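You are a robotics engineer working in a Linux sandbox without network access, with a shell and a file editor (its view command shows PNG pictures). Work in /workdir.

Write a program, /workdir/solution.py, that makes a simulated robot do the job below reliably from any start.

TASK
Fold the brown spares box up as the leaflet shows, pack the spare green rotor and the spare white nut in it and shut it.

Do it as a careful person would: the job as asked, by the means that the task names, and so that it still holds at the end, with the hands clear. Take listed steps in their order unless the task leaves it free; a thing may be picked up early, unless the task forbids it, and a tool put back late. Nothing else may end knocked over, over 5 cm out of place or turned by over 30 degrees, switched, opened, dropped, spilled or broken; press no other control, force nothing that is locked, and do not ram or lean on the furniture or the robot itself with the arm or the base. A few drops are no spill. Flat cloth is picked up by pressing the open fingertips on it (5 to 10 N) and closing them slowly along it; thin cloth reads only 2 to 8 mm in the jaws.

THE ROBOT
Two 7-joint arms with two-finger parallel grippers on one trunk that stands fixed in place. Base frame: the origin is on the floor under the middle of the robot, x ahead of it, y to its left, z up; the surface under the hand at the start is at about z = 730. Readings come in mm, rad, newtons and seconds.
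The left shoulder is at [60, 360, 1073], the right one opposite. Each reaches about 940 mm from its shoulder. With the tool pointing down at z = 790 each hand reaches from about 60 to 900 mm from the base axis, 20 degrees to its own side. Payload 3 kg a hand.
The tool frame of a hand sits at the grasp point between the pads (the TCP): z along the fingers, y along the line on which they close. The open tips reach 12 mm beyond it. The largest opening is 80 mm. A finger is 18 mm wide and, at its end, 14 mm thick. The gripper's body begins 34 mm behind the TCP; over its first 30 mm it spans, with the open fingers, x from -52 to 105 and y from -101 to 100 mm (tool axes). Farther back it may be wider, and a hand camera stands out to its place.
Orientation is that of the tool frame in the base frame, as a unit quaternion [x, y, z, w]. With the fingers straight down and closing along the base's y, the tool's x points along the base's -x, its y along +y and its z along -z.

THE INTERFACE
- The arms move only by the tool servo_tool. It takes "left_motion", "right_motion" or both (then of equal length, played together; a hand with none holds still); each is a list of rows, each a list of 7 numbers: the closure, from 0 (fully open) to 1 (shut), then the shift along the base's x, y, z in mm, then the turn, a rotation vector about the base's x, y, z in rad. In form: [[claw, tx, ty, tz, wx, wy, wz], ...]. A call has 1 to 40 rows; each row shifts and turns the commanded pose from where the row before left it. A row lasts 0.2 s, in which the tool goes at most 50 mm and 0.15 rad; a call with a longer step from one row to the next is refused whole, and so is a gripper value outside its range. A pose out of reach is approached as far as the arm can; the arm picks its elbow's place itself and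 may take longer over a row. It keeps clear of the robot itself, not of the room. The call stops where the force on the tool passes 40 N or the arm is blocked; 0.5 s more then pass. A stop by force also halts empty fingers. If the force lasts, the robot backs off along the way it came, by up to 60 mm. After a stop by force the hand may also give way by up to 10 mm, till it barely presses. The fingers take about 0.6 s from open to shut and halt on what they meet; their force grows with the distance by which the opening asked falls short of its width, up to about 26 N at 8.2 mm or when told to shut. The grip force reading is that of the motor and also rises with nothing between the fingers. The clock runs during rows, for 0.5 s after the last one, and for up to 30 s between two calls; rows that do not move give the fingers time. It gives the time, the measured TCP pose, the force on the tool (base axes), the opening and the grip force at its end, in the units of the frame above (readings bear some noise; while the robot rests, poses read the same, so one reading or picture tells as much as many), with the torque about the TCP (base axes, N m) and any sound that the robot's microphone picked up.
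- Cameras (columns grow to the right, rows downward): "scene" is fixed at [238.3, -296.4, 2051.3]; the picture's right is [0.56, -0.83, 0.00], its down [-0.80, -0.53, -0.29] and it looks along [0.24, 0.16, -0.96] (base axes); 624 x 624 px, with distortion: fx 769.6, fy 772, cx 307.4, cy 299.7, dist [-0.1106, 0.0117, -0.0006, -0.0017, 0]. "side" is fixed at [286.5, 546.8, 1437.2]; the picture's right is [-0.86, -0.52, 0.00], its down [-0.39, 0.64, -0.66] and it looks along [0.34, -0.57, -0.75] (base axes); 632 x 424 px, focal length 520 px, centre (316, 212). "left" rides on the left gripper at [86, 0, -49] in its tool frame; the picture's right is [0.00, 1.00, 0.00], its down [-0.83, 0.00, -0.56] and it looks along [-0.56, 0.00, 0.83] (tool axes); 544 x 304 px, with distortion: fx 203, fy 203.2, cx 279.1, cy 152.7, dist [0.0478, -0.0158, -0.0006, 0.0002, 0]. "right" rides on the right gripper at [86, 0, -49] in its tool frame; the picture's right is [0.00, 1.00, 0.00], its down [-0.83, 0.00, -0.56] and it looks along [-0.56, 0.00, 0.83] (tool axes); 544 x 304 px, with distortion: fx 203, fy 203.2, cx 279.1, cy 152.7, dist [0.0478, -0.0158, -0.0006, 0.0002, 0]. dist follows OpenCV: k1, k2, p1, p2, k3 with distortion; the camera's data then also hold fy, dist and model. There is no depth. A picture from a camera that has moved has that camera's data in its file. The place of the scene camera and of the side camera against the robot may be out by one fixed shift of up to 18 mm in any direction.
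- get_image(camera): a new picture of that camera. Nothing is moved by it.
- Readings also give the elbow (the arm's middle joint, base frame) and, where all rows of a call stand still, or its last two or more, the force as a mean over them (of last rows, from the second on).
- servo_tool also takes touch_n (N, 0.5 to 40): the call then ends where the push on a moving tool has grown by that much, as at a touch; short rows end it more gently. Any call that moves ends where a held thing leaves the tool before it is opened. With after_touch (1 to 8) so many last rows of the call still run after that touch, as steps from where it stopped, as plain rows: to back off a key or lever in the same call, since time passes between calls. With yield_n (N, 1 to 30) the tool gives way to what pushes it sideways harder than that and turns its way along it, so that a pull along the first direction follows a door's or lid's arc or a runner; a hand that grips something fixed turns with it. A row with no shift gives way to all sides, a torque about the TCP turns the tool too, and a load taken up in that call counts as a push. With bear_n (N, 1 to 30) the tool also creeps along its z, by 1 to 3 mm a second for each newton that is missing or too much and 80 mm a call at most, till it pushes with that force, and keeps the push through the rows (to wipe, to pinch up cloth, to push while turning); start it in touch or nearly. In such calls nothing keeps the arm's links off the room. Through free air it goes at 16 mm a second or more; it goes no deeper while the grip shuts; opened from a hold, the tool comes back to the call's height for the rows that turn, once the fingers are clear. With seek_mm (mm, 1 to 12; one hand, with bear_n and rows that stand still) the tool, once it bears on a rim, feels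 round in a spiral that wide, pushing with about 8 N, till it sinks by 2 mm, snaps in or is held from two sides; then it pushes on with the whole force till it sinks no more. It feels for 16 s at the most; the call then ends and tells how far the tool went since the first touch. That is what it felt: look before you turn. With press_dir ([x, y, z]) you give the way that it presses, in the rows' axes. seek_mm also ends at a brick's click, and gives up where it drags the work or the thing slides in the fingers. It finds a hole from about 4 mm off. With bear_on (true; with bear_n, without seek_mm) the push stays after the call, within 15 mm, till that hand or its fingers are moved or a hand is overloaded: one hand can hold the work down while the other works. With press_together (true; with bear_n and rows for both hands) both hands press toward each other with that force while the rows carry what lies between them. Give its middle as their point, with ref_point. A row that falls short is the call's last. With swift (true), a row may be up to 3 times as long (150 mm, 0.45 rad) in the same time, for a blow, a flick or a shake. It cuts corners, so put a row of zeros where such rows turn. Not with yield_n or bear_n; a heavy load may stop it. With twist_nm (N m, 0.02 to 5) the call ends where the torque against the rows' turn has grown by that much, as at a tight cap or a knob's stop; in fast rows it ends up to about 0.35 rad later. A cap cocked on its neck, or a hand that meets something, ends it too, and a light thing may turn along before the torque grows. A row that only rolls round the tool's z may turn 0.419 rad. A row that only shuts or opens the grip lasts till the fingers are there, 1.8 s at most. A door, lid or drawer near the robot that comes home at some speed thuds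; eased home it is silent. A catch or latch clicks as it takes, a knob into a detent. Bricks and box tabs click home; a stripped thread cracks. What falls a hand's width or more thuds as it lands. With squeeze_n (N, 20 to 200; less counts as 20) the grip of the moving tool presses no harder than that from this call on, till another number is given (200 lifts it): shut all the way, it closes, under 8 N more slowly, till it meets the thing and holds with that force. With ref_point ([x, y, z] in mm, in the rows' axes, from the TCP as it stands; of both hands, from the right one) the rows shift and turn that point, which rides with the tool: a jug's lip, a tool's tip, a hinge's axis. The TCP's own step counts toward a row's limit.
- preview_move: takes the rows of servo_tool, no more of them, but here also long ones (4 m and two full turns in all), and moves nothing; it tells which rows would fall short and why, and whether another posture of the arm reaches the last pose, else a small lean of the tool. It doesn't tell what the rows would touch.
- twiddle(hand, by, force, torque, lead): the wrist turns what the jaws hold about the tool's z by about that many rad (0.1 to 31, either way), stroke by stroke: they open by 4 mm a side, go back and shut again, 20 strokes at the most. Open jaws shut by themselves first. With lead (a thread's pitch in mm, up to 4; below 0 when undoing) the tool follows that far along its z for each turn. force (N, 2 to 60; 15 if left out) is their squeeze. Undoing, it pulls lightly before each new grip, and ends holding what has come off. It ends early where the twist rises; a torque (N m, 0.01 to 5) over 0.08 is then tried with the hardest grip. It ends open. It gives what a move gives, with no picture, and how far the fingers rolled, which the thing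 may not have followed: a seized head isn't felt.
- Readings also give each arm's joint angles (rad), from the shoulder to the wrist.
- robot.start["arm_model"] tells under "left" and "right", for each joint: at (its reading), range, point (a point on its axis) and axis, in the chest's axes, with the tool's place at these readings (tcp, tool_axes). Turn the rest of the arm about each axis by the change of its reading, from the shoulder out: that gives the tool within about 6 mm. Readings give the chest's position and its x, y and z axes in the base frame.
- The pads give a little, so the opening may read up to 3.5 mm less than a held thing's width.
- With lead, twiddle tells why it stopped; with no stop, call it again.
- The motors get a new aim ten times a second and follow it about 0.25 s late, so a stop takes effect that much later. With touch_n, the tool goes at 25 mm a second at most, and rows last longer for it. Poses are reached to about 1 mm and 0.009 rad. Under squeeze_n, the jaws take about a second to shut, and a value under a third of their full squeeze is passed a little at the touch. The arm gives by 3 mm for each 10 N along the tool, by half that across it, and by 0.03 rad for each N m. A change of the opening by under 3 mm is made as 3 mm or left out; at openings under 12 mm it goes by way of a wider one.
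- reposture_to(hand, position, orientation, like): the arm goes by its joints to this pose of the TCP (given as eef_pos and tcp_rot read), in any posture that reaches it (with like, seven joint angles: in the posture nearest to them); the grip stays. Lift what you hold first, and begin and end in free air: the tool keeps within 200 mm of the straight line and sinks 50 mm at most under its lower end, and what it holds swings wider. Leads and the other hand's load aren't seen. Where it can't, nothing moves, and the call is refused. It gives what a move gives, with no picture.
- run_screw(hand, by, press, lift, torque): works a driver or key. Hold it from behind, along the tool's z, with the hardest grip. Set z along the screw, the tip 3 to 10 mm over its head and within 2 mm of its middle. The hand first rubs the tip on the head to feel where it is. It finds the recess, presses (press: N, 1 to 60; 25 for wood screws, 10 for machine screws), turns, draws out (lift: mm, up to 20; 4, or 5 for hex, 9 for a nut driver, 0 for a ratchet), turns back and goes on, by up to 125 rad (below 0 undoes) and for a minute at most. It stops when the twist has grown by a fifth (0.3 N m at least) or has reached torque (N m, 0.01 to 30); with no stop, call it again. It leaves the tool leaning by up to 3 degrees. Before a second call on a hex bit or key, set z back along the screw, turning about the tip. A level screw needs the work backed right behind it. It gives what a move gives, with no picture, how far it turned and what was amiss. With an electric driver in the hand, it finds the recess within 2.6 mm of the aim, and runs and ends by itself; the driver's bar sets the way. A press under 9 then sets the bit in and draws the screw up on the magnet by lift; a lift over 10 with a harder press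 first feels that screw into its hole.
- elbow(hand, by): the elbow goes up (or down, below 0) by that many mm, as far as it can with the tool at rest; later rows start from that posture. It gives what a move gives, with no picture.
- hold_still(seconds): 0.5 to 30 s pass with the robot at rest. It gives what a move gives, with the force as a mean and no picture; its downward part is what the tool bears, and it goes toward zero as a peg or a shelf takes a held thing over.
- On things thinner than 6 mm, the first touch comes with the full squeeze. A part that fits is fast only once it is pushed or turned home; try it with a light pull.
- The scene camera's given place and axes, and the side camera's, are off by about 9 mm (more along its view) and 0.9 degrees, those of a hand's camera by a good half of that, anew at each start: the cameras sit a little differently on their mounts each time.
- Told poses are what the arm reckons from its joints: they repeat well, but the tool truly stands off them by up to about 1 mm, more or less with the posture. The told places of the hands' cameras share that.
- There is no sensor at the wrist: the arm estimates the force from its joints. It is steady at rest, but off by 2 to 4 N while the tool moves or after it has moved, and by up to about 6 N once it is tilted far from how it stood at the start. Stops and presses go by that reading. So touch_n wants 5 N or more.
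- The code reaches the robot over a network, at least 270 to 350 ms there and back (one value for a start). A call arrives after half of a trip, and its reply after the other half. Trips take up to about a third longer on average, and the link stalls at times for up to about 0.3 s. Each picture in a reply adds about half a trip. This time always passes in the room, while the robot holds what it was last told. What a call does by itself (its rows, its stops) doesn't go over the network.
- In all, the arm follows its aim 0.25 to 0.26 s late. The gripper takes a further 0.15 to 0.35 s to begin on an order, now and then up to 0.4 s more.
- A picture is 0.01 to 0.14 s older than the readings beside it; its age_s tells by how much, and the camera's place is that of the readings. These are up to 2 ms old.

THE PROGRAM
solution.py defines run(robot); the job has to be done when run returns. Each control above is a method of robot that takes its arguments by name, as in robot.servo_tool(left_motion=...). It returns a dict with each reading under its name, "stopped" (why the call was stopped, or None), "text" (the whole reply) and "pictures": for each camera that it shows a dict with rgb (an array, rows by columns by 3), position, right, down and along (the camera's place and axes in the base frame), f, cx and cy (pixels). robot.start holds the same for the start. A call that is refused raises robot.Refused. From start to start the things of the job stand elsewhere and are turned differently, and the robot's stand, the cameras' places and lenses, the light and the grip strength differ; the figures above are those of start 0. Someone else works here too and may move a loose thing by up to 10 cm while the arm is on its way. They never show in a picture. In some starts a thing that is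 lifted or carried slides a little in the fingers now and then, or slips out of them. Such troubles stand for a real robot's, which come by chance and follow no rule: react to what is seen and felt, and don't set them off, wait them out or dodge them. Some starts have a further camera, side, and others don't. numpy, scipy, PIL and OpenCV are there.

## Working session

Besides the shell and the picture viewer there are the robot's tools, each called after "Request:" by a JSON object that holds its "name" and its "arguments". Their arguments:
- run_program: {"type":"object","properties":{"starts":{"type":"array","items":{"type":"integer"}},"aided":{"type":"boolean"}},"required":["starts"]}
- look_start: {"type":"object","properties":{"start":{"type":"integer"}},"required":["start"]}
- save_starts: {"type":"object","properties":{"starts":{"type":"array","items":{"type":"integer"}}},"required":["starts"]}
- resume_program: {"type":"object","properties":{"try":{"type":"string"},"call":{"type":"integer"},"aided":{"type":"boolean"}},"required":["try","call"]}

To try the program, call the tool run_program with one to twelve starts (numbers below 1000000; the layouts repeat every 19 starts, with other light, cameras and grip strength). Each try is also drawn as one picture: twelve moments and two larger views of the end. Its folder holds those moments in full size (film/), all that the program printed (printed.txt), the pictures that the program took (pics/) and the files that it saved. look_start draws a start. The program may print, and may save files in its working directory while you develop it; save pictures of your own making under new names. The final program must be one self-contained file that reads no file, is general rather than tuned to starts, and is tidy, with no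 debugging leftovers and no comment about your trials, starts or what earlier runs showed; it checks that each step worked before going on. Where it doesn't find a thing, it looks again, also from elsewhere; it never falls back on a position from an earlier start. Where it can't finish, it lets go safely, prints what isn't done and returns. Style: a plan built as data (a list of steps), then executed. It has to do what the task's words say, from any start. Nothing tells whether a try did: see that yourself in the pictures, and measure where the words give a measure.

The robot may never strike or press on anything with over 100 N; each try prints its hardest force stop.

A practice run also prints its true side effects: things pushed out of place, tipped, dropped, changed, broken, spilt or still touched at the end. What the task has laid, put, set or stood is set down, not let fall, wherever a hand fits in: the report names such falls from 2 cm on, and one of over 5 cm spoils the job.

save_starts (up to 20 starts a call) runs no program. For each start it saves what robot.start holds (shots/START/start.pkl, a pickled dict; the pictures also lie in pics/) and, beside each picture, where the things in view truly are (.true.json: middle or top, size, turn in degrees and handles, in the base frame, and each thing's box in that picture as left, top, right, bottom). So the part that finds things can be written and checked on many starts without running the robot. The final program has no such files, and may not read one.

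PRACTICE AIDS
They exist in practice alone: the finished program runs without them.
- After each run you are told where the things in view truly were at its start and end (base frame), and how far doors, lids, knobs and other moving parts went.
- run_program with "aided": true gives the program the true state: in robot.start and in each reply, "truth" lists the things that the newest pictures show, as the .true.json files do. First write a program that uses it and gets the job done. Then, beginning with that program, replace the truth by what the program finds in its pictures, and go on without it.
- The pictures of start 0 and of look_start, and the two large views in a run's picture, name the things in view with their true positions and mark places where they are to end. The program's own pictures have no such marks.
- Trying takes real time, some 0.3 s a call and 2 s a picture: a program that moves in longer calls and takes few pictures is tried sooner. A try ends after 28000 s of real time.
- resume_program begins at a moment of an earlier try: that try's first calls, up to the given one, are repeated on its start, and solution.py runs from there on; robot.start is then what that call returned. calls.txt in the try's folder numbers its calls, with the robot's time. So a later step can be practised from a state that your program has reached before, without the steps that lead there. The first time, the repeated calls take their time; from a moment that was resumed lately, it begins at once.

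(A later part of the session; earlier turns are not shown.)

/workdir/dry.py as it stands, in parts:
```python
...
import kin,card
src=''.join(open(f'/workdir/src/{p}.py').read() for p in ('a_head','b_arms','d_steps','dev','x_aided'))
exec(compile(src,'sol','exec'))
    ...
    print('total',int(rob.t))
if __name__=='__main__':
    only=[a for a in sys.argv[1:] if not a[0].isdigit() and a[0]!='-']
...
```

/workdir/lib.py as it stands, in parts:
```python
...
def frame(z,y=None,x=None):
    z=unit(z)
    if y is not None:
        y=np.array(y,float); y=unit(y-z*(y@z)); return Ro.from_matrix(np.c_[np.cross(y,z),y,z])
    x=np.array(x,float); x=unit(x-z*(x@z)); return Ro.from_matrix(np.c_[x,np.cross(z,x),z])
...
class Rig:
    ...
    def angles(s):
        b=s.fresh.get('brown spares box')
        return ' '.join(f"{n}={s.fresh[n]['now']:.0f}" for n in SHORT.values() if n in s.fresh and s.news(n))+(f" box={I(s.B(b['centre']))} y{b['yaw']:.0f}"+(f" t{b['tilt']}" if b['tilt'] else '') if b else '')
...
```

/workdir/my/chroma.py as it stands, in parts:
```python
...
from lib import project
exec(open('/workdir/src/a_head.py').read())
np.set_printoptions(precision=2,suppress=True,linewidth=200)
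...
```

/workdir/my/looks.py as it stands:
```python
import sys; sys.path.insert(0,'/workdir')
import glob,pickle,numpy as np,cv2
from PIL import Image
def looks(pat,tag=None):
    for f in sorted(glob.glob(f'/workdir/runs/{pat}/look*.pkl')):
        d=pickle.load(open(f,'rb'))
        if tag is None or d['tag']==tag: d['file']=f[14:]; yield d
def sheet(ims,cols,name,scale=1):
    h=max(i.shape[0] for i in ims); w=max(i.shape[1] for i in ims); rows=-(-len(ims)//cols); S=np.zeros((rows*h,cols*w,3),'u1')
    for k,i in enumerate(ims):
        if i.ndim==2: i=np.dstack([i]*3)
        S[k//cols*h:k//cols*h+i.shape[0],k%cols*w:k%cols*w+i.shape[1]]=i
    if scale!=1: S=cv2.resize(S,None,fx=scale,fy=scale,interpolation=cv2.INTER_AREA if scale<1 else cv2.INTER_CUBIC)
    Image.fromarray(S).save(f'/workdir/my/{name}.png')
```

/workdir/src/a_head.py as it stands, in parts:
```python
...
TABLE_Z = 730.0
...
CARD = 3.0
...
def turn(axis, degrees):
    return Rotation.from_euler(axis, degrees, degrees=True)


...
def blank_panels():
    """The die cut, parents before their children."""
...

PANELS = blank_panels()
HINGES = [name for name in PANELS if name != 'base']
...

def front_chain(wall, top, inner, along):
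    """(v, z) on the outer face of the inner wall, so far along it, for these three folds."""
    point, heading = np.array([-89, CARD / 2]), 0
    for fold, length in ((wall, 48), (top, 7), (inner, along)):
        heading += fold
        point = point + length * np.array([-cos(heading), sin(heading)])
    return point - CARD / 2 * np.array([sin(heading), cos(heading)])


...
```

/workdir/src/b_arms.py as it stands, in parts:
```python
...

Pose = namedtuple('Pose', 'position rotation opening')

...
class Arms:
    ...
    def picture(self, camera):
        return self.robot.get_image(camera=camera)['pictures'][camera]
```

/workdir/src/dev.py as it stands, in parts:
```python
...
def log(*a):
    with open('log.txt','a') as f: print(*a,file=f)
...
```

View /workdir/my/a.png

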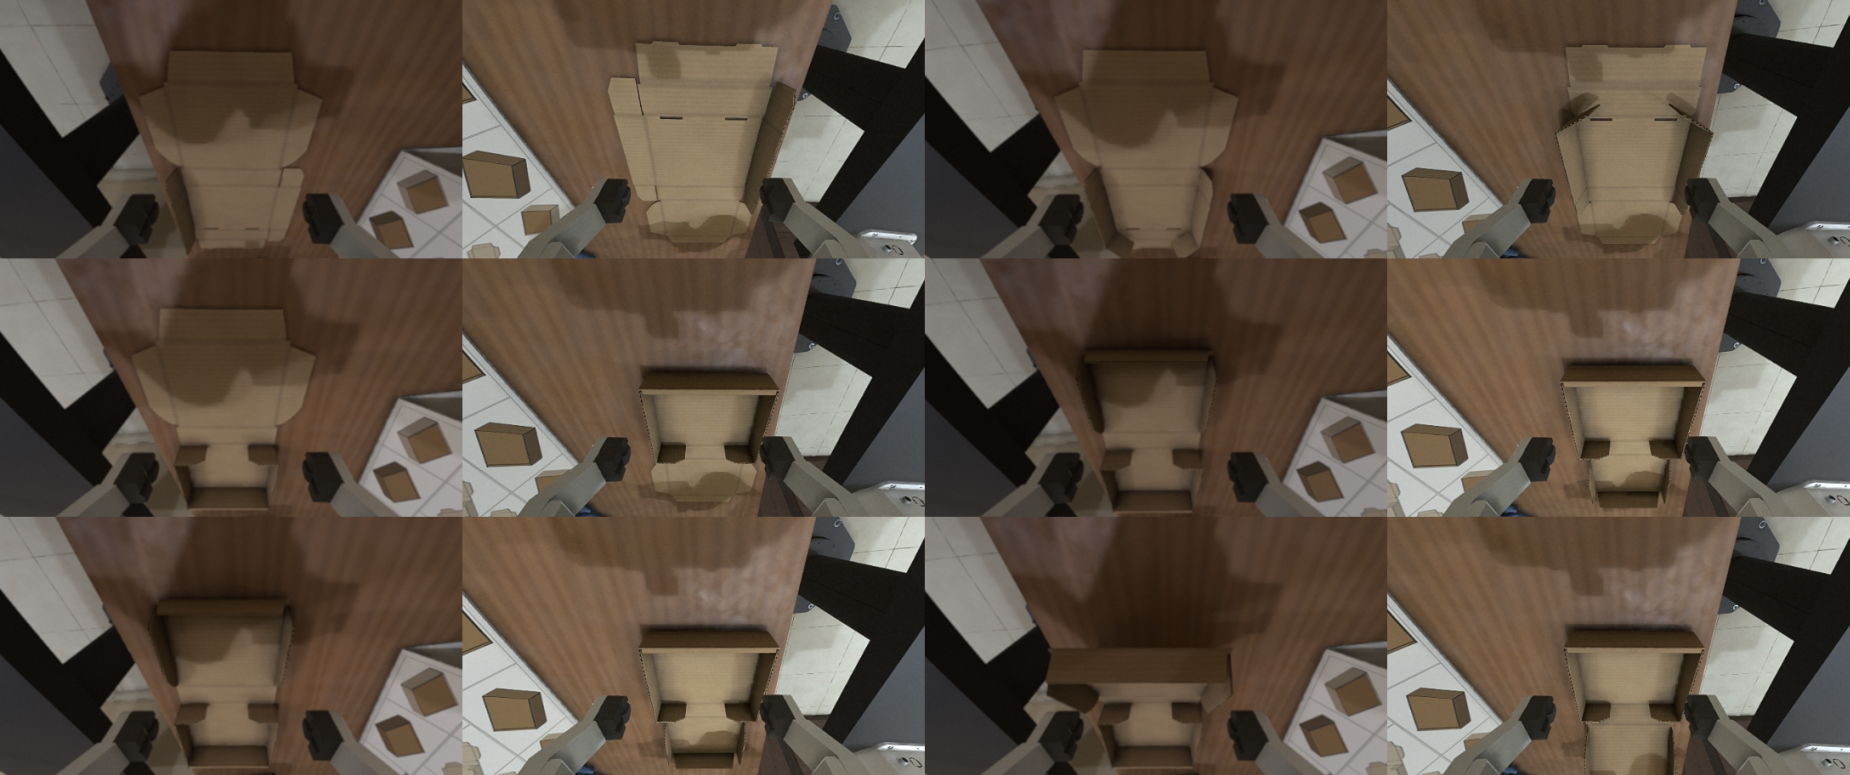

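```bash
cd /workdir && python3 - <<'E'
s=open('/workdir/src/a_head.py').read()
old=s[s.index("PANELS = blank_panels()"):s.index("def front_chain")]
new='''def covers(panel, points):
    """Which of these points of the flat blank lie on the panel."""
    corners = np.array(panel.outline, float)
    sides, offsets = np.roll(corners, -1, 0) - corners, points[:, None, :2] - corners
    hands = np.sign(sides[:, 0] * offsets[..., 1] - sides[:, 1] * offsets[..., 0])
    return np.abs(hands.sum(1)) == len(corners)


def blank_rim(spacing=9):
    """Points round each panel: the panel's number, the place, the way along and out, and the fold it lies on, if any."""
    rim = []
    for number, (name, panel) in enumerate(PANELS.items()):
        corners = np.array([(u, v, 0) for u, v in panel.outline], float)
        for start, stop in zip(corners, np.roll(corners, -1, 0)):
            length = np.linalg.norm(stop - start)
            along, count = (stop - start) / length, int(length / spacing)
            out = np.cross(along, (0, 0, 1))
            out *= np.sign(out @ (start - corners.mean(0)))
            for share in (np.arange(count) + 0.5) / max(count, 1):
                point = start + share * (stop - start)
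                beyond = [other for other in PANELS.values() if covers(other, (point + out)[None])[0]]
                if not any(other.parent == name for other in beyond):
                    rim.append((number, point, along, out, bool(beyond)))
    return Rim(*map(np.array, zip(*rim)))


Rim = namedtuple('Rim', 'panel point along out crease')
PANELS = blank_panels()
HINGES = [name for name in PANELS if name != 'base']
RIM = blank_rim()


class Box:
    """Where the box stands and how far each panel is folded."""

    def __init__(self, x, y, yaw, angles=None):
        self.x, self.y, self.yaw = x, y, yaw
        self.angles = {**dict.fromkeys(HINGES, 0.0), **(angles or {})}

    @property
    def origin(self):
        return np.array([self.x, self.y, TABLE_Z])

    def to_base(self, points):
        return self.origin + turn('z', self.yaw).apply(points)

    def from_base(self, points):
        return turn('z', -self.yaw).apply(np.asarray(points) - self.origin)

    def moved(self, dx, dy, dyaw):
        return Box(self.x + dx, self.y + dy, self.yaw + dyaw, self.angles)

    def folded(self, angles):
        return Box(self.x, self.y, self.yaw, {**self.angles, **angles})

    def frames(self):
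        """For each panel, the turn and the shift that take its points on the flat blank to the base frame."""
        axes = [np.radians(self.angles[name]) * np.array([PANELS[name].outward[1], -PANELS[name].outward[0], 0])
                for name in HINGES]
        frames = {'base': (turn('z', self.yaw).as_matrix(), self.origin + (0, 0, CARD / 2))}
        for name, fold in zip(HINGES, Rotation.from_rotvec(axes).as_matrix()):
            (spin, shift), hinge = frames[PANELS[name].parent], np.array([*PANELS[name].hinge, 0])
            frames[name] = spin @ fold, shift + spin @ (hinge - fold @ hinge)
        return [np.array(part) for part in zip(*frames.values())]

    def place(self, points, eye=None):
        """Where points of the flat blank, one for each of the rim's, are now; with an eye, on the face that it sees."""
        spins, shifts = (part[RIM.panel] for part in self.frames())
        placed = np.einsum('nij,nj->ni', spins, points) + shifts
        if eye is not None:
            placed += CARD / 2 * spins[..., 2] * np.sign(np.sum(spins[..., 2] * (eye - placed), 1))[:, None]
        return placed

    def shows(self, eye):
        """Which points of the rim make an edge that this eye can see."""
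        points = self.place(RIM.point)
        shown = ~RIM.crease | (np.array([0, *self.angles.values()])[RIM.panel] > 45)
        for panel, spin, shift in zip(PANELS.values(), *self.frames()):
            source, targets = (eye - shift) @ spin, (points - shift) @ spin
            behind = np.flatnonzero(targets[:, 2] * np.sign(source[2]) < -2.5)
            share = source[2] / (source[2] - targets[behind, 2:])
            shown[behind[covers(panel, source + share * (targets[behind] - source))]] = False
        return shown


'''
open('/workdir/src/a_head.py','w').write(s.replace(old,new))
E
cat > src/c_vision.py <<'E'
# ----------------------------------------------------------------------------------------------- the eyes

class View:
    """A hand camera's picture. Colours are log ratios against the card's own, so that light and cast drop out."""

    def __init__(self, picture, mount, card_colour=(0, 0)):
        self.picture, self.mount = picture, mount
        self.axes = np.array([picture['right'], picture['down'], picture['along']], float)
        red, self.shade, blue = cv2.split(np.log(cv2.GaussianBlur(picture['rgb'].astype('f4'), (0, 0), 0.8) + 2))
        self.red, self.yellow = (cv2.GaussianBlur(ratio, (0, 0), 1.0) - float(card)
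                                 for ratio, card in zip((red - self.shade, self.shade - blue), card_colour))
        rows, columns = np.indices(red.shape)
        fingers = (rows > picture['cy'] + 0.2 * picture['f']) & (abs(columns - picture['cx']) > 0.3 * picture['f'])
        self.clear = (~fingers).astype('f4')
        self.brown = ((self.red > -0.06) & (self.yellow < 0.5)).astype('f4')
        self.card = self.brown * np.clip(1.3 - (self.red - 0.45 * self.yellow) / 0.07, 0, 1)

    @property
    def eye(self):
        return self.picture['position'] + self.mount[:3] @ self.axes

    def project(self, points, mount=None):
        mount = self.mount if mount is None else mount
        local = ((points - self.picture['position']) @ self.axes.T - mount[:3]) @ cv2.Rodrigues(np.radians(mount[3:]))[0]
        x, y = (np.clip(local[..., axis] / np.maximum(local[..., 2], 1), -1.5, 1.5) for axis in (0, 1))
        k1, k2, p1, p2, k3 = self.picture.get('dist', np.zeros(5))
        r2 = x * x + y * y
        swell = 1 + r2 * (k1 + r2 * (k2 + r2 * k3))
        x, y = x * swell + 2 * p1 * x * y + p2 * (r2 + 2 * x * x), y * swell + 2 * p2 * x * y + p1 * (r2 + 2 * y * y)
        return np.stack([self.picture['cx'] + self.picture['f'] * x,
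                         self.picture['cy'] + self.picture.get('fy', self.picture['f']) * y], -1)

    @staticmethod
    def read(image, pixels):
        """The image's values at a table of pixels, and 0 outside it."""
        return cv2.remap(image, pixels.astype('f4'), None, cv2.INTER_LINEAR)

    def edges(self, box, reach):
        """The box's rim in the picture, with the strength of the picture's edge at each pixel across it."""
        pixels, ahead, outside = (self.project(box.place(RIM.point + step, self.eye)) for step in (0, RIM.along, RIM.out))
        normals = (ahead - pixels) @ [[0, 1], [-1, 0]]
        lengths = np.linalg.norm(normals, axis=1) + 1e-9
        normals *= (np.sign(np.sum(normals * (outside - pixels), 1)) / lengths)[:, None]
        across = pixels[:, None] + normals[:, None] * np.arange(-reach - 1, reach + 2)[:, None]
        shade, card = self.read(self.shade, across), self.read(self.card, across)
        strength = abs(shade[:, 2:] - shade[:, :-2]) / 0.3 + np.maximum(0, card[:, :-2] - card[:, 2:])
        seen = box.shows(self.eye) & (self.read(self.clear, across).min(1) > 0.99)
        return Edges(pixels, normals, seen * lengths, strength)


Edges = namedtuple('Edges', 'pixels normals weights strength')


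def table_grid(xs, ys, z=TABLE_Z):
    return np.stack(np.meshgrid(xs, ys, [z], indexing='ij'), -1)[:, :, 0]


def card_colour(views):
    """The commonest warm colour in the middle of the table: card is far more even than wood."""
    grid = table_grid(np.arange(420, 660, 4), np.arange(-120, 300, 4))
    red, yellow, clear = np.concatenate(
        [[view.read(image, view.project(grid)).ravel() for image in (view.red, view.yellow, view.clear)] for view in views], 1)
    middles = np.arange(0, 0.6, 0.005)
    counts = np.histogram2d(red, yellow, 2 * [np.append(middles, 0.6) - 0.0025], weights=clear)[0]
    peak = np.unravel_index(cv2.GaussianBlur(counts, (0, 0), 1.5).argmax(), counts.shape)
    return middles[list(peak)]


def match_area(views, box):
    """Shift and turn the box, in ever finer steps, till its panels cover most card and least of all else."""
    evidence = [cv2.GaussianBlur((2 * view.card - 1) * view.clear, (0, 0), 2) for view in views]
    for step, count in ((16, 10), (6, 3), (2, 3)):
        steps, best = step * np.arange(-count, count + 1), []
        shifts = table_grid(steps, steps, 0).reshape(-1, 1, 3)
        for yaw in steps / 4:
            points = box.moved(0, 0, yaw).place(RIM.point - 6 * RIM.out)[::3] + shifts
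            scores = sum(view.read(image, view.project(points)).sum(1) for view, image in zip(views, evidence))
            best.append((scores.max(), *shifts[scores.argmax(), 0, :2], yaw))
        box = box.moved(*max(best)[1:])
    return box


def match_edges(views, box, reaches, mounts=()):
    """Draw the box's rim onto the nearest edges; the camera mounts given are corrected along with it."""
    def trial(view, change):
        for index, mount in enumerate(mounts):
            if mount is view.mount:
                return mount + change[3 + 6 * index:9 + 6 * index]
        return view.mount

    def misfit(change):
        moved = box.moved(*change[:3])
        gaps = [weights * np.sum((view.project(moved.place(RIM.point, view.eye), trial(view, change)) - found) * normals, 1)
                for view, (found, normals, weights) in zip(views, matches)]
        priors = [(mount + change[3 + 6 * index:9 + 6 * index]) / MOUNT_SPREAD for index, mount in enumerate(mounts)]
        return np.concatenate([np.arctan(np.concatenate(gaps)), *priors])

    for reach in reaches:
        matches, offsets = [], np.arange(-reach, reach + 1)
        for view in views:
            pixels, normals, weights, strength = view.edges(box, reach)
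            liking = (strength * (1 - 0.5 * (offsets / reach) ** 2) + 1e-6) ** 8
            near = liking * (abs(offsets - offsets[liking.argmax(1), None]) <= 1)
            found = pixels + normals * (near @ offsets / near.sum(1))[:, None]
            matches.append((found, normals, np.sqrt(weights) * np.clip(strength.max(1) - 0.2, 0, 1) * 2 / reach))
        change = least_squares(misfit, np.zeros(3 + 6 * len(mounts)), max_nfev=6).x
        box = box.moved(*change[:3])
        for index, mount in enumerate(mounts):
            mount += change[3 + 6 * index:9 + 6 * index]
    return box


MOUNT_SPREAD = np.array([3, 3, 3, 0.3, 0.3, 0.3])

E
cat > my/v1.py <<'E'
import sys,time; sys.path.insert(0,'/workdir/my')
from looks import *
exec(''.join(open(f'/workdir/src/{p}.py').read() for p in ('a_head','b_arms','c_vision')))
np.set_printoptions(precision=1,suppress=True,linewidth=200)
def err(b,t): return np.array([b.x-t[0],b.y-t[1],(b.yaw-t[2])*5])
def draw(v,b,k=1):
    im=cv2.resize(np.clip(v.picture['rgb']*1.4,0,255).astype('u1'),None,fx=k,fy=k,interpolation=cv2.INTER_CUBIC); e=v.edges(b,1)
    for p,w,s in zip(e.pixels,e.weights,e.strength.max(1)):
        if w>0: cv2.circle(im,tuple(((p+.5)*k-.5).round().astype(int).tolist()),1,(0,255,0) if s>0.5 else (255,0,255),-1)
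    return im
if __name__=='__main__':
  print(len(RIM.point)); ims=[]
  for s in range(19,29):
    d,=looks(f'078_start{s}','survey'); f,=looks(f'078_start{s}','flat'); t0=time.time()
    M=[np.zeros(6),np.zeros(6)]
    C=[card_colour([View(p,M[k]) for p in d['pics'][k::2]]) for k in (0,1)]
    V=[View(p,M[k%2],C[k%2]) for k,p in enumerate(d['pics'])]
    b0=match_area(V,Box(530,0,0)); b1=match_edges(V,b0,(8,5,3)); 
    W=[View(p,M[k],C[k]) for k,p in enumerate(f['pics'])]
    u=match_edges(W,b1,(8,5,3))
    b2=match_edges(V,b0,(10,6,4,2,2),M); b3=match_edges(W,b2,(4,2,2))
    print(s,'area',err(b0,d['true']),'raw',err(u,d['true']),'cal',err(b2,d['true']),'then',err(b3,d['true']),M[0],M[1],f'{time.time()-t0:.1f}s')
    if s in(19,23,26): ims+=[draw(v,b2) for v in V]
  sheet(ims,4,'a',0.85)
E
python3 my/v1.py
```

```text
428
19 area [ 1.  -1.   2.1] raw [3.4 2.8 2. ] cal [-0.2  0.   1.4] then [-0.4 -0.   1.6] [-1.3  3.6 -0.7 -0.1 -0.3 -0.1] [ 1.4  4.1  8.7  0.1  0.6 -0.4] 2.3s
20 area [-1.  -4.   4.5] raw [ 3.2 -3.3  1.1] cal [-0.7 -0.8  0.6] then [-0.7 -0.9  0.8] [ 1.1  3.3 11.4 -0.6 -0.1  0.3] [ 3.2 -1.   5.4  0.1  0.4 -0.2] 2.0s
21 area [ 3.  -1.   1.7] raw [ 0.8 -1.   2.7] cal [0.3 0.8 0.9] then [0.4 0.9 0.6] [ -3.6  -1.9 -12.2   0.1   0.2  -0. ] [ 2.2  0.6  2.3 -0.  -0.3  0.2] 3.0s
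22 area [2.  0.  1.3] raw [-0.6 -1.   3.2] cal [-0.8  0.9  0.9] then [-0.9  0.5  0.8] [ -0.2   1.  -12.2  -0.1  -0.4   0.1] [ 0.8  2.8 -4.8  0.3  0.1 -0.3] 3.4s
23 area [ 0. -2.  0.] raw [ 1.3 -1.6  0. ] cal [-0.4  0.3 -0.5] then [-0.1  0.6 -0.2] [-3.5 -1.8  2.   0.3  0.2  0.2] [ 0.6 -0.  -4.4 -0.1  0.   0.3] 2.2s
24 area [ 0.  -1.   0.3] raw [ 0.5 -2.5 -1.9] cal [-0.3  0.7  0.3] then [-0.2  0.7  0.2] [-3.8 -2.  -1.4  0.2  0.1 -0.4] [1.2 0.1 2.9 0.1 0.  0.4] 2.1s
25 area [-1.   1.   1.6] raw [1.4 5.1 2.1] cal [-0.8  1.1 -0.4] then [-0.9  0.6 -0.5] [ 2.   1.5  8.1 -0.2  0.1  0. ] [ 3.2 -1.5  3.8  0.1  0.1  0. ] 2.0s
26 area [ 5.  -1.   0.9] raw [ 2.6 -7.2  3.6] cal [-0.2 -0.5 -0.6] then [-0.1 -0.5 -0.6] [ 2.5 -3.3 -9.5 -0.   0.1  0.6] [ 2.4 -3.7 -4.8  0.2  0.2  0.3] 2.0s
27 area [ 2.  -1.  -2.1] raw [ 0.1 -2.7 -0.6] cal [ 0.6  0.1 -0.5] then [ 0.8  0.3 -0.3] [-1.2 -1.6  1.3  0.6  0.1  0.1] [-1.4  1.8 -5.1  0.5  0.   0.4] 2.3s
28 area [ 3.  -1.   3.6] raw [ 5.  -1.9  1.5] cal [-0.1  0.   0.3] then [-0.   0.2  0.1] [-1.5 -2.7 -0.9  0.3 -0.1 -0.3] [ 4.5 -5.2 -2.4 -0.   0.1 -0.1] 2.9s
```

```bash
cd /workdir && sed -i 's/np.array(\[3, 3, 3, 0.3, 0.3, 0.3\])/np.array([3, 3, 7, 0.35, 0.35, 0.35])/' src/c_vision.py && cat >> src/c_vision.py <<'E'

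def support(views, box):
    """How much of the box's rim lies on edges in the pictures, less how much doesn't."""
    edges = [view.edges(box, 1) for view in views]
    return sum(edge.weights @ (np.minimum((edge.strength * (0.7, 1, 0.7)).max(1), 1) - 0.4) for edge in edges)


def match_fold(views, box, name, angles):
    return max((box.folded({name: float(angle)}) for angle in angles), key=lambda trial: support(views, trial))

E
cat > my/v2.py <<'E'
from v1 import *
SH={'near side':'LS','far side':'RS','near front ear':'LF','far front ear':'RF','near back ear':'LB','far back ear':'RB','front wall':'FW','wall top':'WT','inner wall':'IW','back wall':'BW','lid':'LID','near wing':'LW','far wing':'RW','flap':'FL'}
def calib(d):
    M=[np.zeros(6),np.zeros(6)]
    C=[card_colour([View(p,M[k]) for p in d['pics'][k::2]]) for k in (0,1)]
    V=[View(p,M[k%2],C[k%2]) for k,p in enumerate(d['pics'])]
    b=match_edges(V,match_area(V,Box(530,0,0)),(10,6,4,2,2),M); return M,C,b
if __name__=='__main__':
  d=list(looks('0[67]*_start0','survey'))[-1]; M,C,b=calib(d); print(d['file'],err(b,d['true']),M)
  ims=[]
  for d in looks('07[3567]*'):
    if len(d['pics'])!=2 or d['pics'][0]['position'][1]<300: continue
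    V=[View(p,M[k],C[k]) for k,p in enumerate(d['pics'])]; t=Box(*d['true']); t0=time.time()
    b0=match_area(V,t.moved(40,-30,5)); b=match_edges(V,b0,(8,4,2)); o=''
    for n in HINGES:
        if n in('wall top','inner wall'): continue
        a=match_fold(V,b,n,range(-12,121,4)).angles[n]
        if abs(a-t.angles[n])>5: o+=f' {SH[n]} {t.angles[n]:.0f}->{a:.0f}'
    print(d['file'][:3],d['tag'].ljust(10),err(b0,d['true']),err(b,d['true']),o,f'{time.time()-t0:.1f}s')
    if d['file'][:3]+d['tag'] in('073front ears','076flap','077shut'): ims+=[draw(v,b,2)[:,200:900] for v in V]
  sheet(ims,3,'a',0.85)
E
cd my && python3 v2.py
```

```text
070_start0/look01.pkl [-0.2 -0.3  1.3] [array([ 1.3, -1.6,  3.3,  0.1,  0.4,  0.1]), array([ 2.9,  3.5, -7.1,  0.2,  0.5,  0.1])]
073 near side  [ 0.  0. -0.] [-0.9 -0.8  0.5]  LS 74->116 3.1s
073 far side   [-2. -2.  0.] [-1.  -0.2 -0.3]  LS 73->68 3.2s
073 front ears [-2.  0. -0.] [-1.3  0.  -0.7]  3.0s
073 front wall [0. 0. 0.] [-0.1 -1.8 -0.2]  LS 89->84 3.3s
073 back ears  [-2.   2.  -2.5] [-0.6 -1.8 -0.2]  RB 89->84 3.3s
075 far wing   [-2.  2.  0.] [-0.8 -1.1  0.8]  RB 89->84 LB 89->84 4.3s
075 near wing  [-2.  2.  0.] [-0.5 -1.3  0.2]  2.5s
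075 near wing  [0. 2. 0.] [-0.3 -1.9 -0.2]  RB 89->84 3.6s
075 flap       [-2. -2.  0.] [ 0.  -2.1  0.7]  FL 89->72 LB 89->84 3.1s
075 flap       [-2.  0.  0.] [-0.6 -1.9  0.6]  FL 95->72 3.1s
075 back wall  [-2.  24.   2.5] [ 0.1  5.5 -0.3]  FW 89->72 FL 75->88 RF 90->72 RB 89->100 LF 90->72 LB 89->100 3.9s
075 rotor      [-2.   2.   2.5] [-0.4 -0.9 -1.1]  FW 89->84 RF 90->84 RB 89->84 3.3s
075 nut        [-2.  2.  0.] [-0.6 -0.5 -1.8]  4.1s
075 shut       [-10.   14.   37.5] [-5.3  7.3 27.9]  FW 89->76 LID 50->60 FL 92->-12 RF 90->60 RB 88->120 RW 91->-8 LF 90->84 LW 91->104 3.2s
076 flap       [-2. -4.  0.] [-0.7 -1.9 -0.1]  LB 89->84 3.3s
076 rotor      [-2. -4.  0.] [-0.7 -1.8 -0.2]  3.3s
076 nut        [-2. -2.  0.] [-0.5 -1.9  0.1]  3.3s
076 back wall  [ 4.  2. -5.] [ 2.   2.1 -3. ]  FW 89->48 FL 73->48 RF 90->-12 LF 90->96 LB 84->96 LW 91->84 3.6s
077 back wall  [-2.  2.  0.] [-0.7 -1.3 -1.9]  RB 0->88 LF 90->84 3.5s
077 shut       [-2.  0.  0.] [-1.  -3.  -0.9]  FL 88->76 RS 89->96 RB 90->80 RW 91->60 LS 89->84 LB 90->80 LW 91->48 4.0s
```

View /workdir/my/a.png

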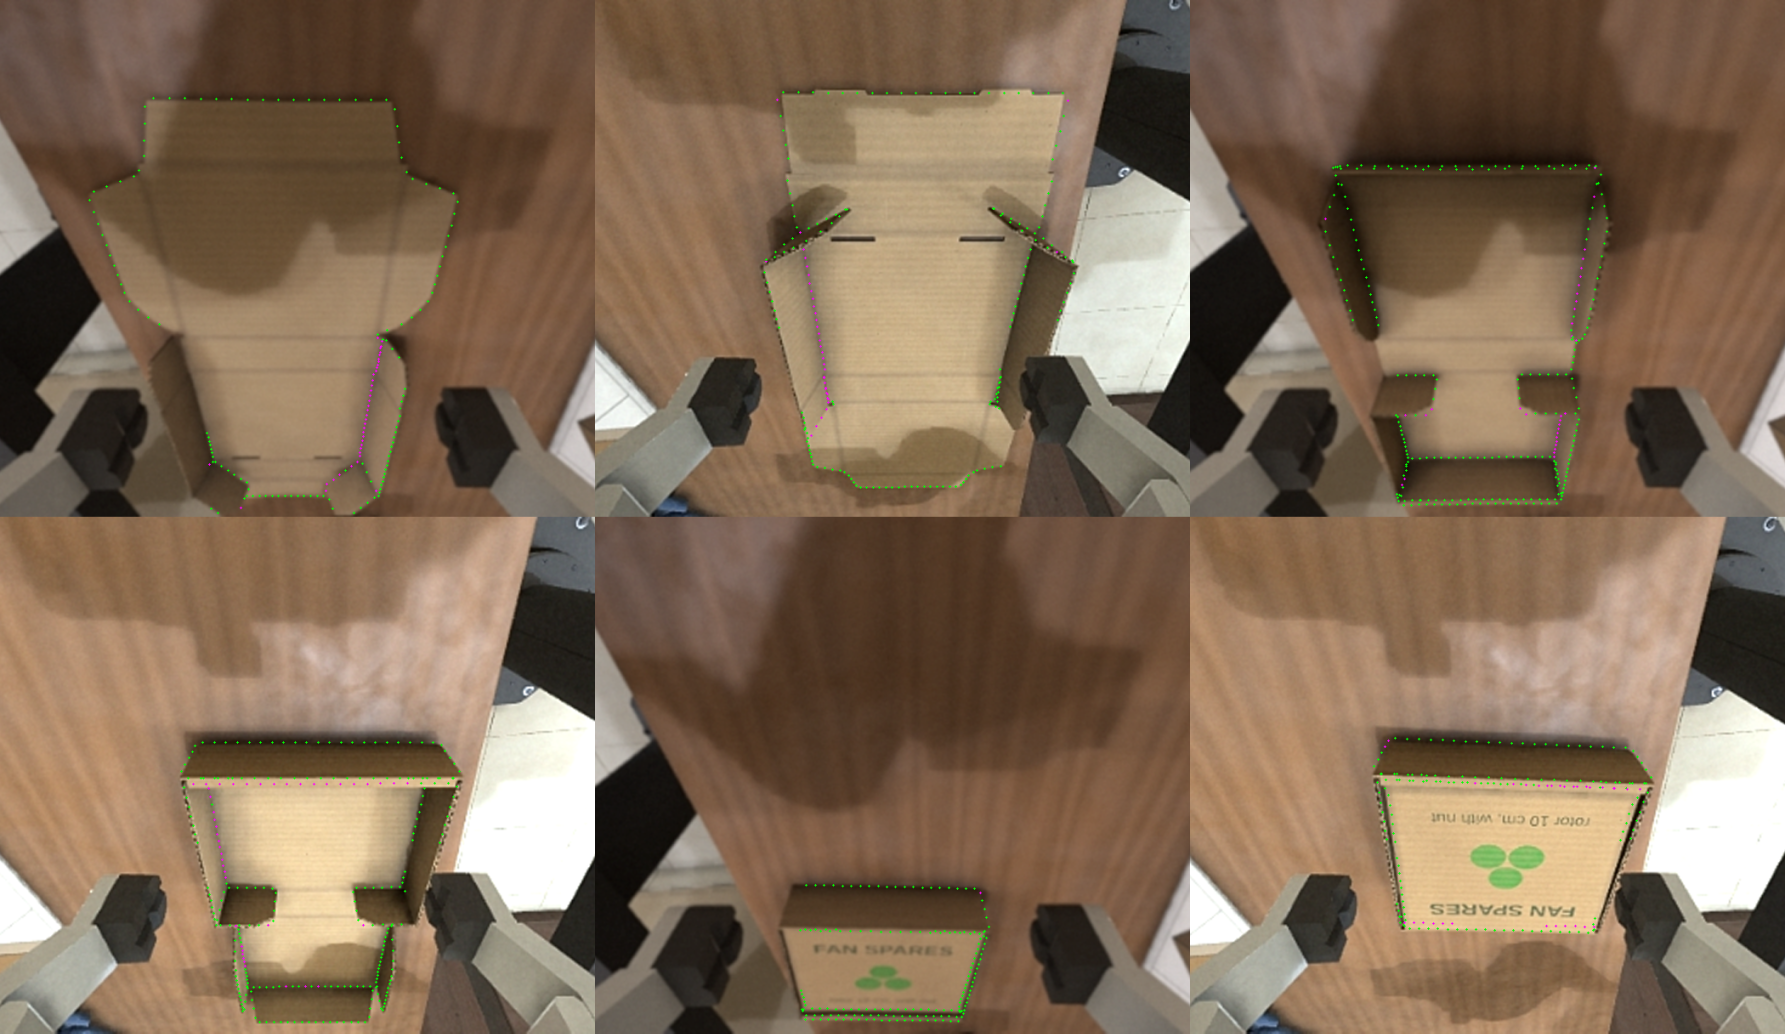

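```bash
cd /workdir/my && python3 - <<'E'
from v2 import *
ims=[]
for s in (19,23,25,26):
    for tag in('rotor','nut'):
        d,=looks(f'078_start{s}',tag); ims+=[p['rgb'] for p in d['pics']]
sheet(ims,3,'a',0.9)
E
```

```text
(no output)
```

View /workdir/my/a.png

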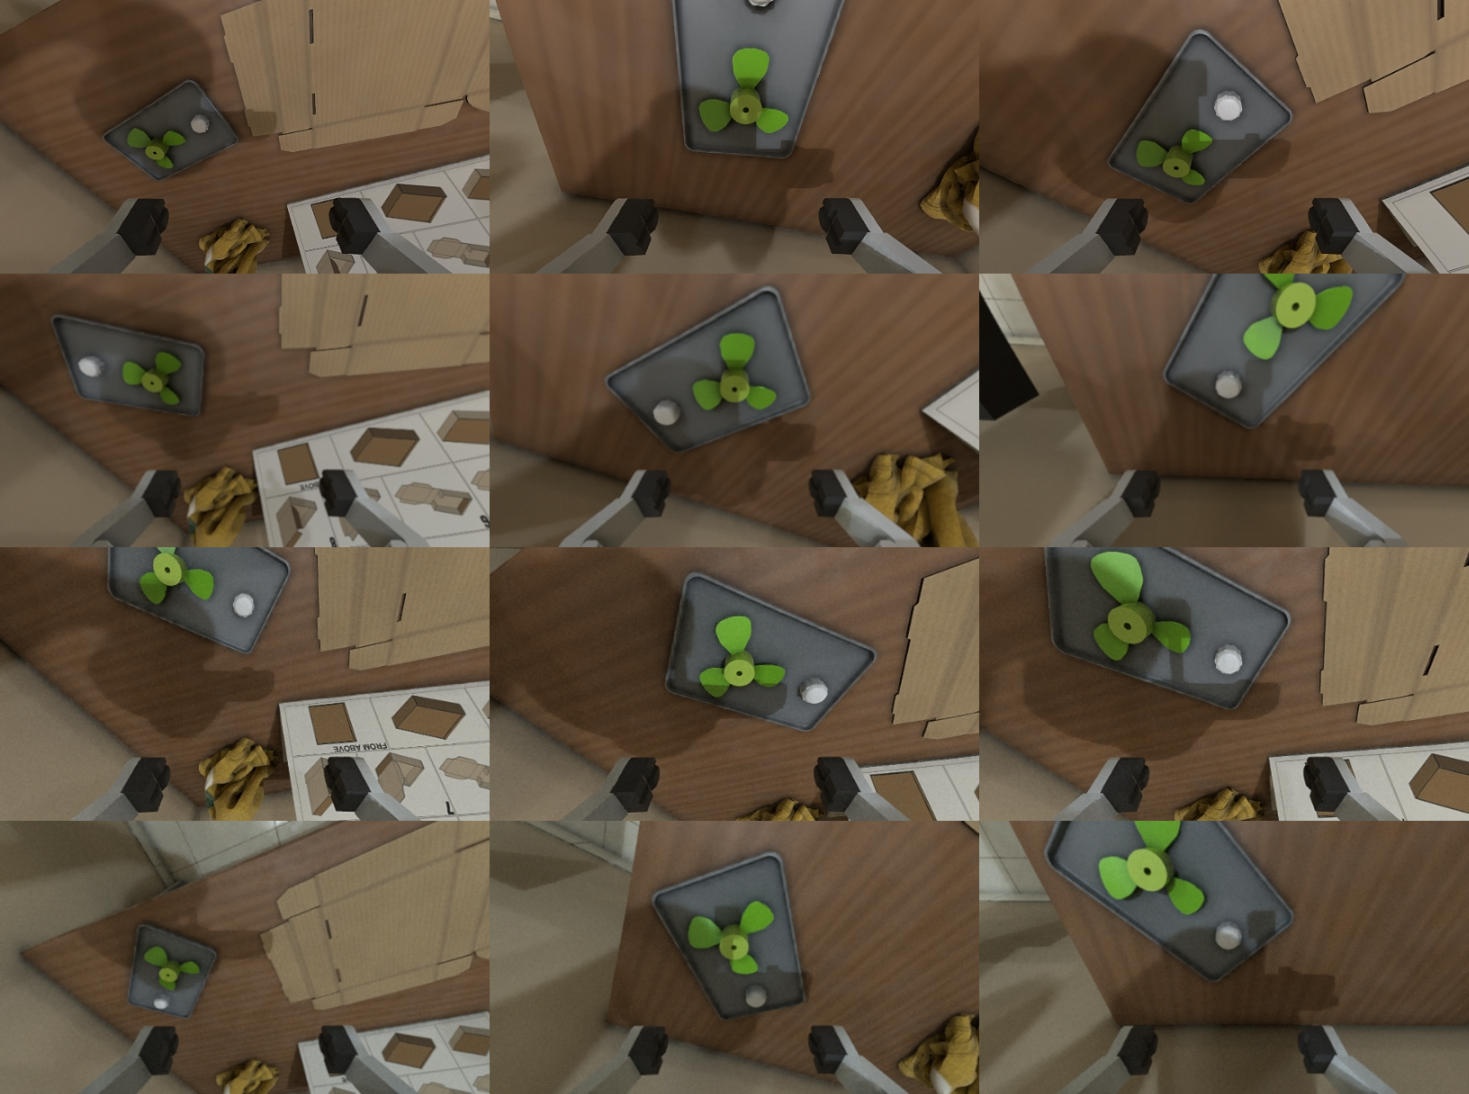

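```bash
cd /workdir/my && python3 - <<'E'
from v2 import *
CAL={}
for s in range(19,29):
    d,=looks(f'078_start{s}','survey'); CAL[s]=calib(d)[:2]
pickle.dump(CAL,open('cal.pkl','wb'))
A=[];B=[];Cc=[];D=[]
for s in range(19,29):
    M,C=CAL[s]
    d,=looks(f'078_start{s}','nut'); c=d['truth']['spare white nut']['centre']; v=View(d['pics'][0],M[1],C[1])
    q=v.project(table_grid(c[0]+np.arange(40,-40,-.5),c[1]+np.arange(40,-40,-.5),746))
    A.append(v.read(v.picture['rgb'],q)); B.append(np.clip((v.read(v.yellow,q)+0.5)*500,0,255).astype('u1'));Cc.append(np.clip((v.read(v.red,q)+0.4)*600,0,255).astype('u1'))
    y=v.read(v.yellow,q); r=v.read(v.red,q); sh=v.read(v.shade,q); ring=np.hypot(*(np.indices(y.shape)-80))
    o=' '.join(f'{a[ring<16].mean():.2f}/{np.median(a[(ring>40)&(ring<48)]):.2f}' for a in (r,y,sh))
    d,=looks(f'078_start{s}','rotor'); c=d['truth']['spare green rotor']['centre']; v=View(d['pics'][1],M[1],C[1])
    q=v.project(table_grid(c[0]+np.arange(40,-40,-.5),c[1]+np.arange(40,-40,-.5),758)); D.append(v.read(v.picture['rgb'],q))
    y=v.read(v.yellow,q); r=v.read(v.red,q); sh=v.read(v.shade,q)
    print(s,o,'| hub',' '.join(f'{a[ring<3].mean():.2f}/{np.median(a[(ring>14)&(ring<24)]):.2f}' for a in (r,y,sh)))
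ims=[i.copy() for i in A+B+Cc+D]
for i in ims: i[79:81,79:81]=255 if i.ndim==2 else (255,0,0)
sheet(ims,10,'a')
E
```

```text
19 -0.17/-0.20 -0.29/-0.30 5.25/4.46 | hub -0.28/-0.29 0.73/0.70 4.67/4.60
20 -0.17/-0.19 -0.29/-0.30 5.14/4.33 | hub -0.27/-0.29 0.74/0.72 4.59/4.57
21 -0.18/-0.20 -0.29/-0.30 5.16/4.36 | hub -0.33/-0.34 0.62/0.63 5.04/5.05
22 -0.12/-0.18 -0.21/-0.28 4.92/4.38 | hub -0.32/-0.32 0.61/0.60 5.10/5.07
23 -0.14/-0.15 -0.22/-0.21 4.95/4.17 | hub -0.31/-0.28 0.67/0.75 4.89/4.66
24 -0.11/-0.13 -0.20/-0.20 5.01/4.23 | hub -0.31/-0.29 0.61/0.66 5.25/4.98
25 -0.18/-0.20 -0.29/-0.30 5.28/4.53 | hub -0.33/-0.34 0.62/0.62 5.08/5.05
26 -0.12/-0.15 -0.19/-0.21 4.84/4.10 | hub -0.33/-0.32 0.60/0.66 5.08/4.80
27 -0.17/-0.19 -0.30/-0.32 5.03/4.28 | hub -0.32/-0.32 0.64/0.64 4.84/4.82
28 -0.16/-0.19 -0.28/-0.30 5.28/4.53 | hub -0.29/-0.31 0.67/0.73 4.89/4.69
```

View /workdir/my/a.png

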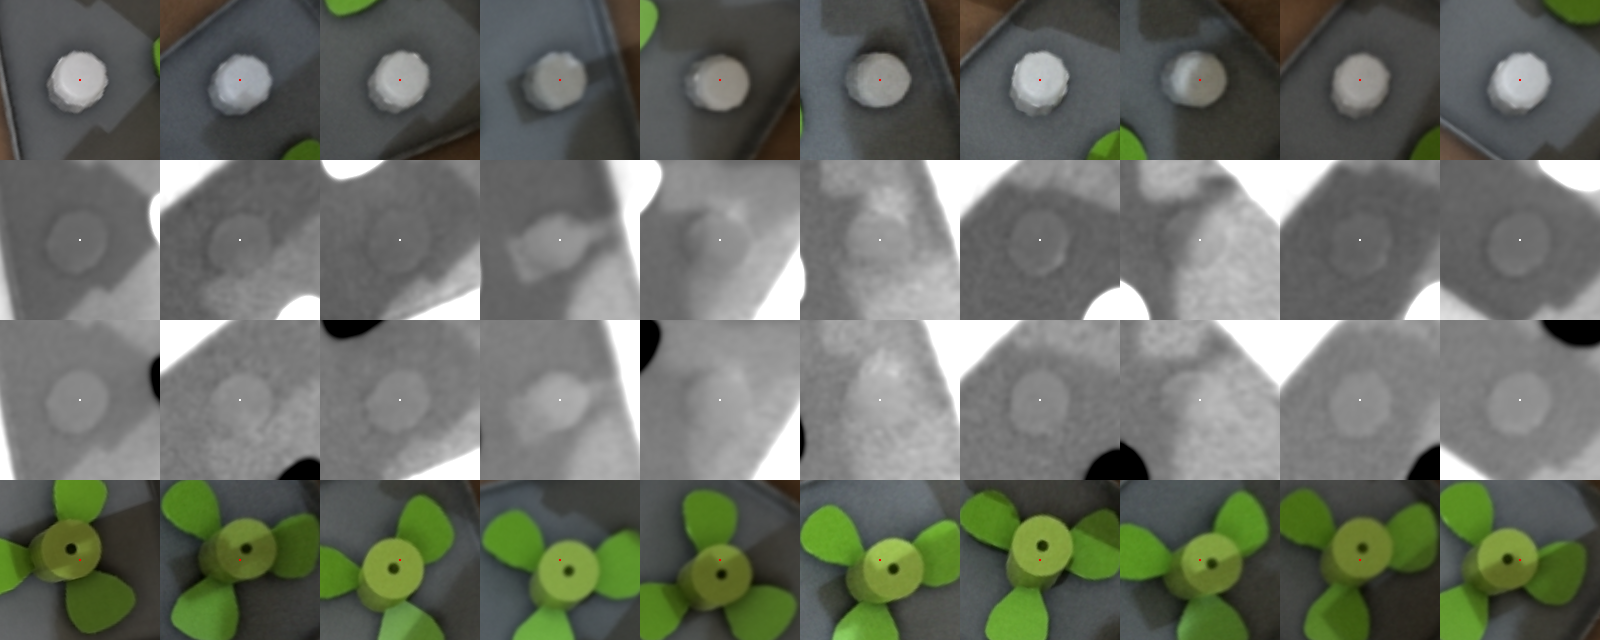

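```bash
cd /workdir/my && python3 - <<'E'
from v2 import *
CAL=pickle.load(open('cal.pkl','rb')); ims=[]
for s in range(19,29):
    M,C=CAL[s]; d,=looks(f'078_start{s}','survey')
    V=[View(p,M[k%2],C[k%2]) for k,p in enumerate(d['pics'])]
    g=table_grid(np.arange(1000,200,-4),np.arange(750,-650,-4))
    seen=np.array([v.read(v.clear,v.project(g)) for v in V]); br=np.array([v.read(v.brown*v.clear,v.project(g)) for v in V])
    fr=br.sum(0)/np.maximum(seen.sum(0),1e-3)
    im=np.dstack([fr*255,br.max(0)*255,(seen.max(0)<0.5)*255]).astype('u1')
    for x in range(300,1000,100): im[(1000-x)//4,::4]=128
    for y in range(-600,800,200): im[::4,(750-y)//4]=128
    ims.append(im)
sheet(ims,5,'a')
E
```

```text
(no output)
```

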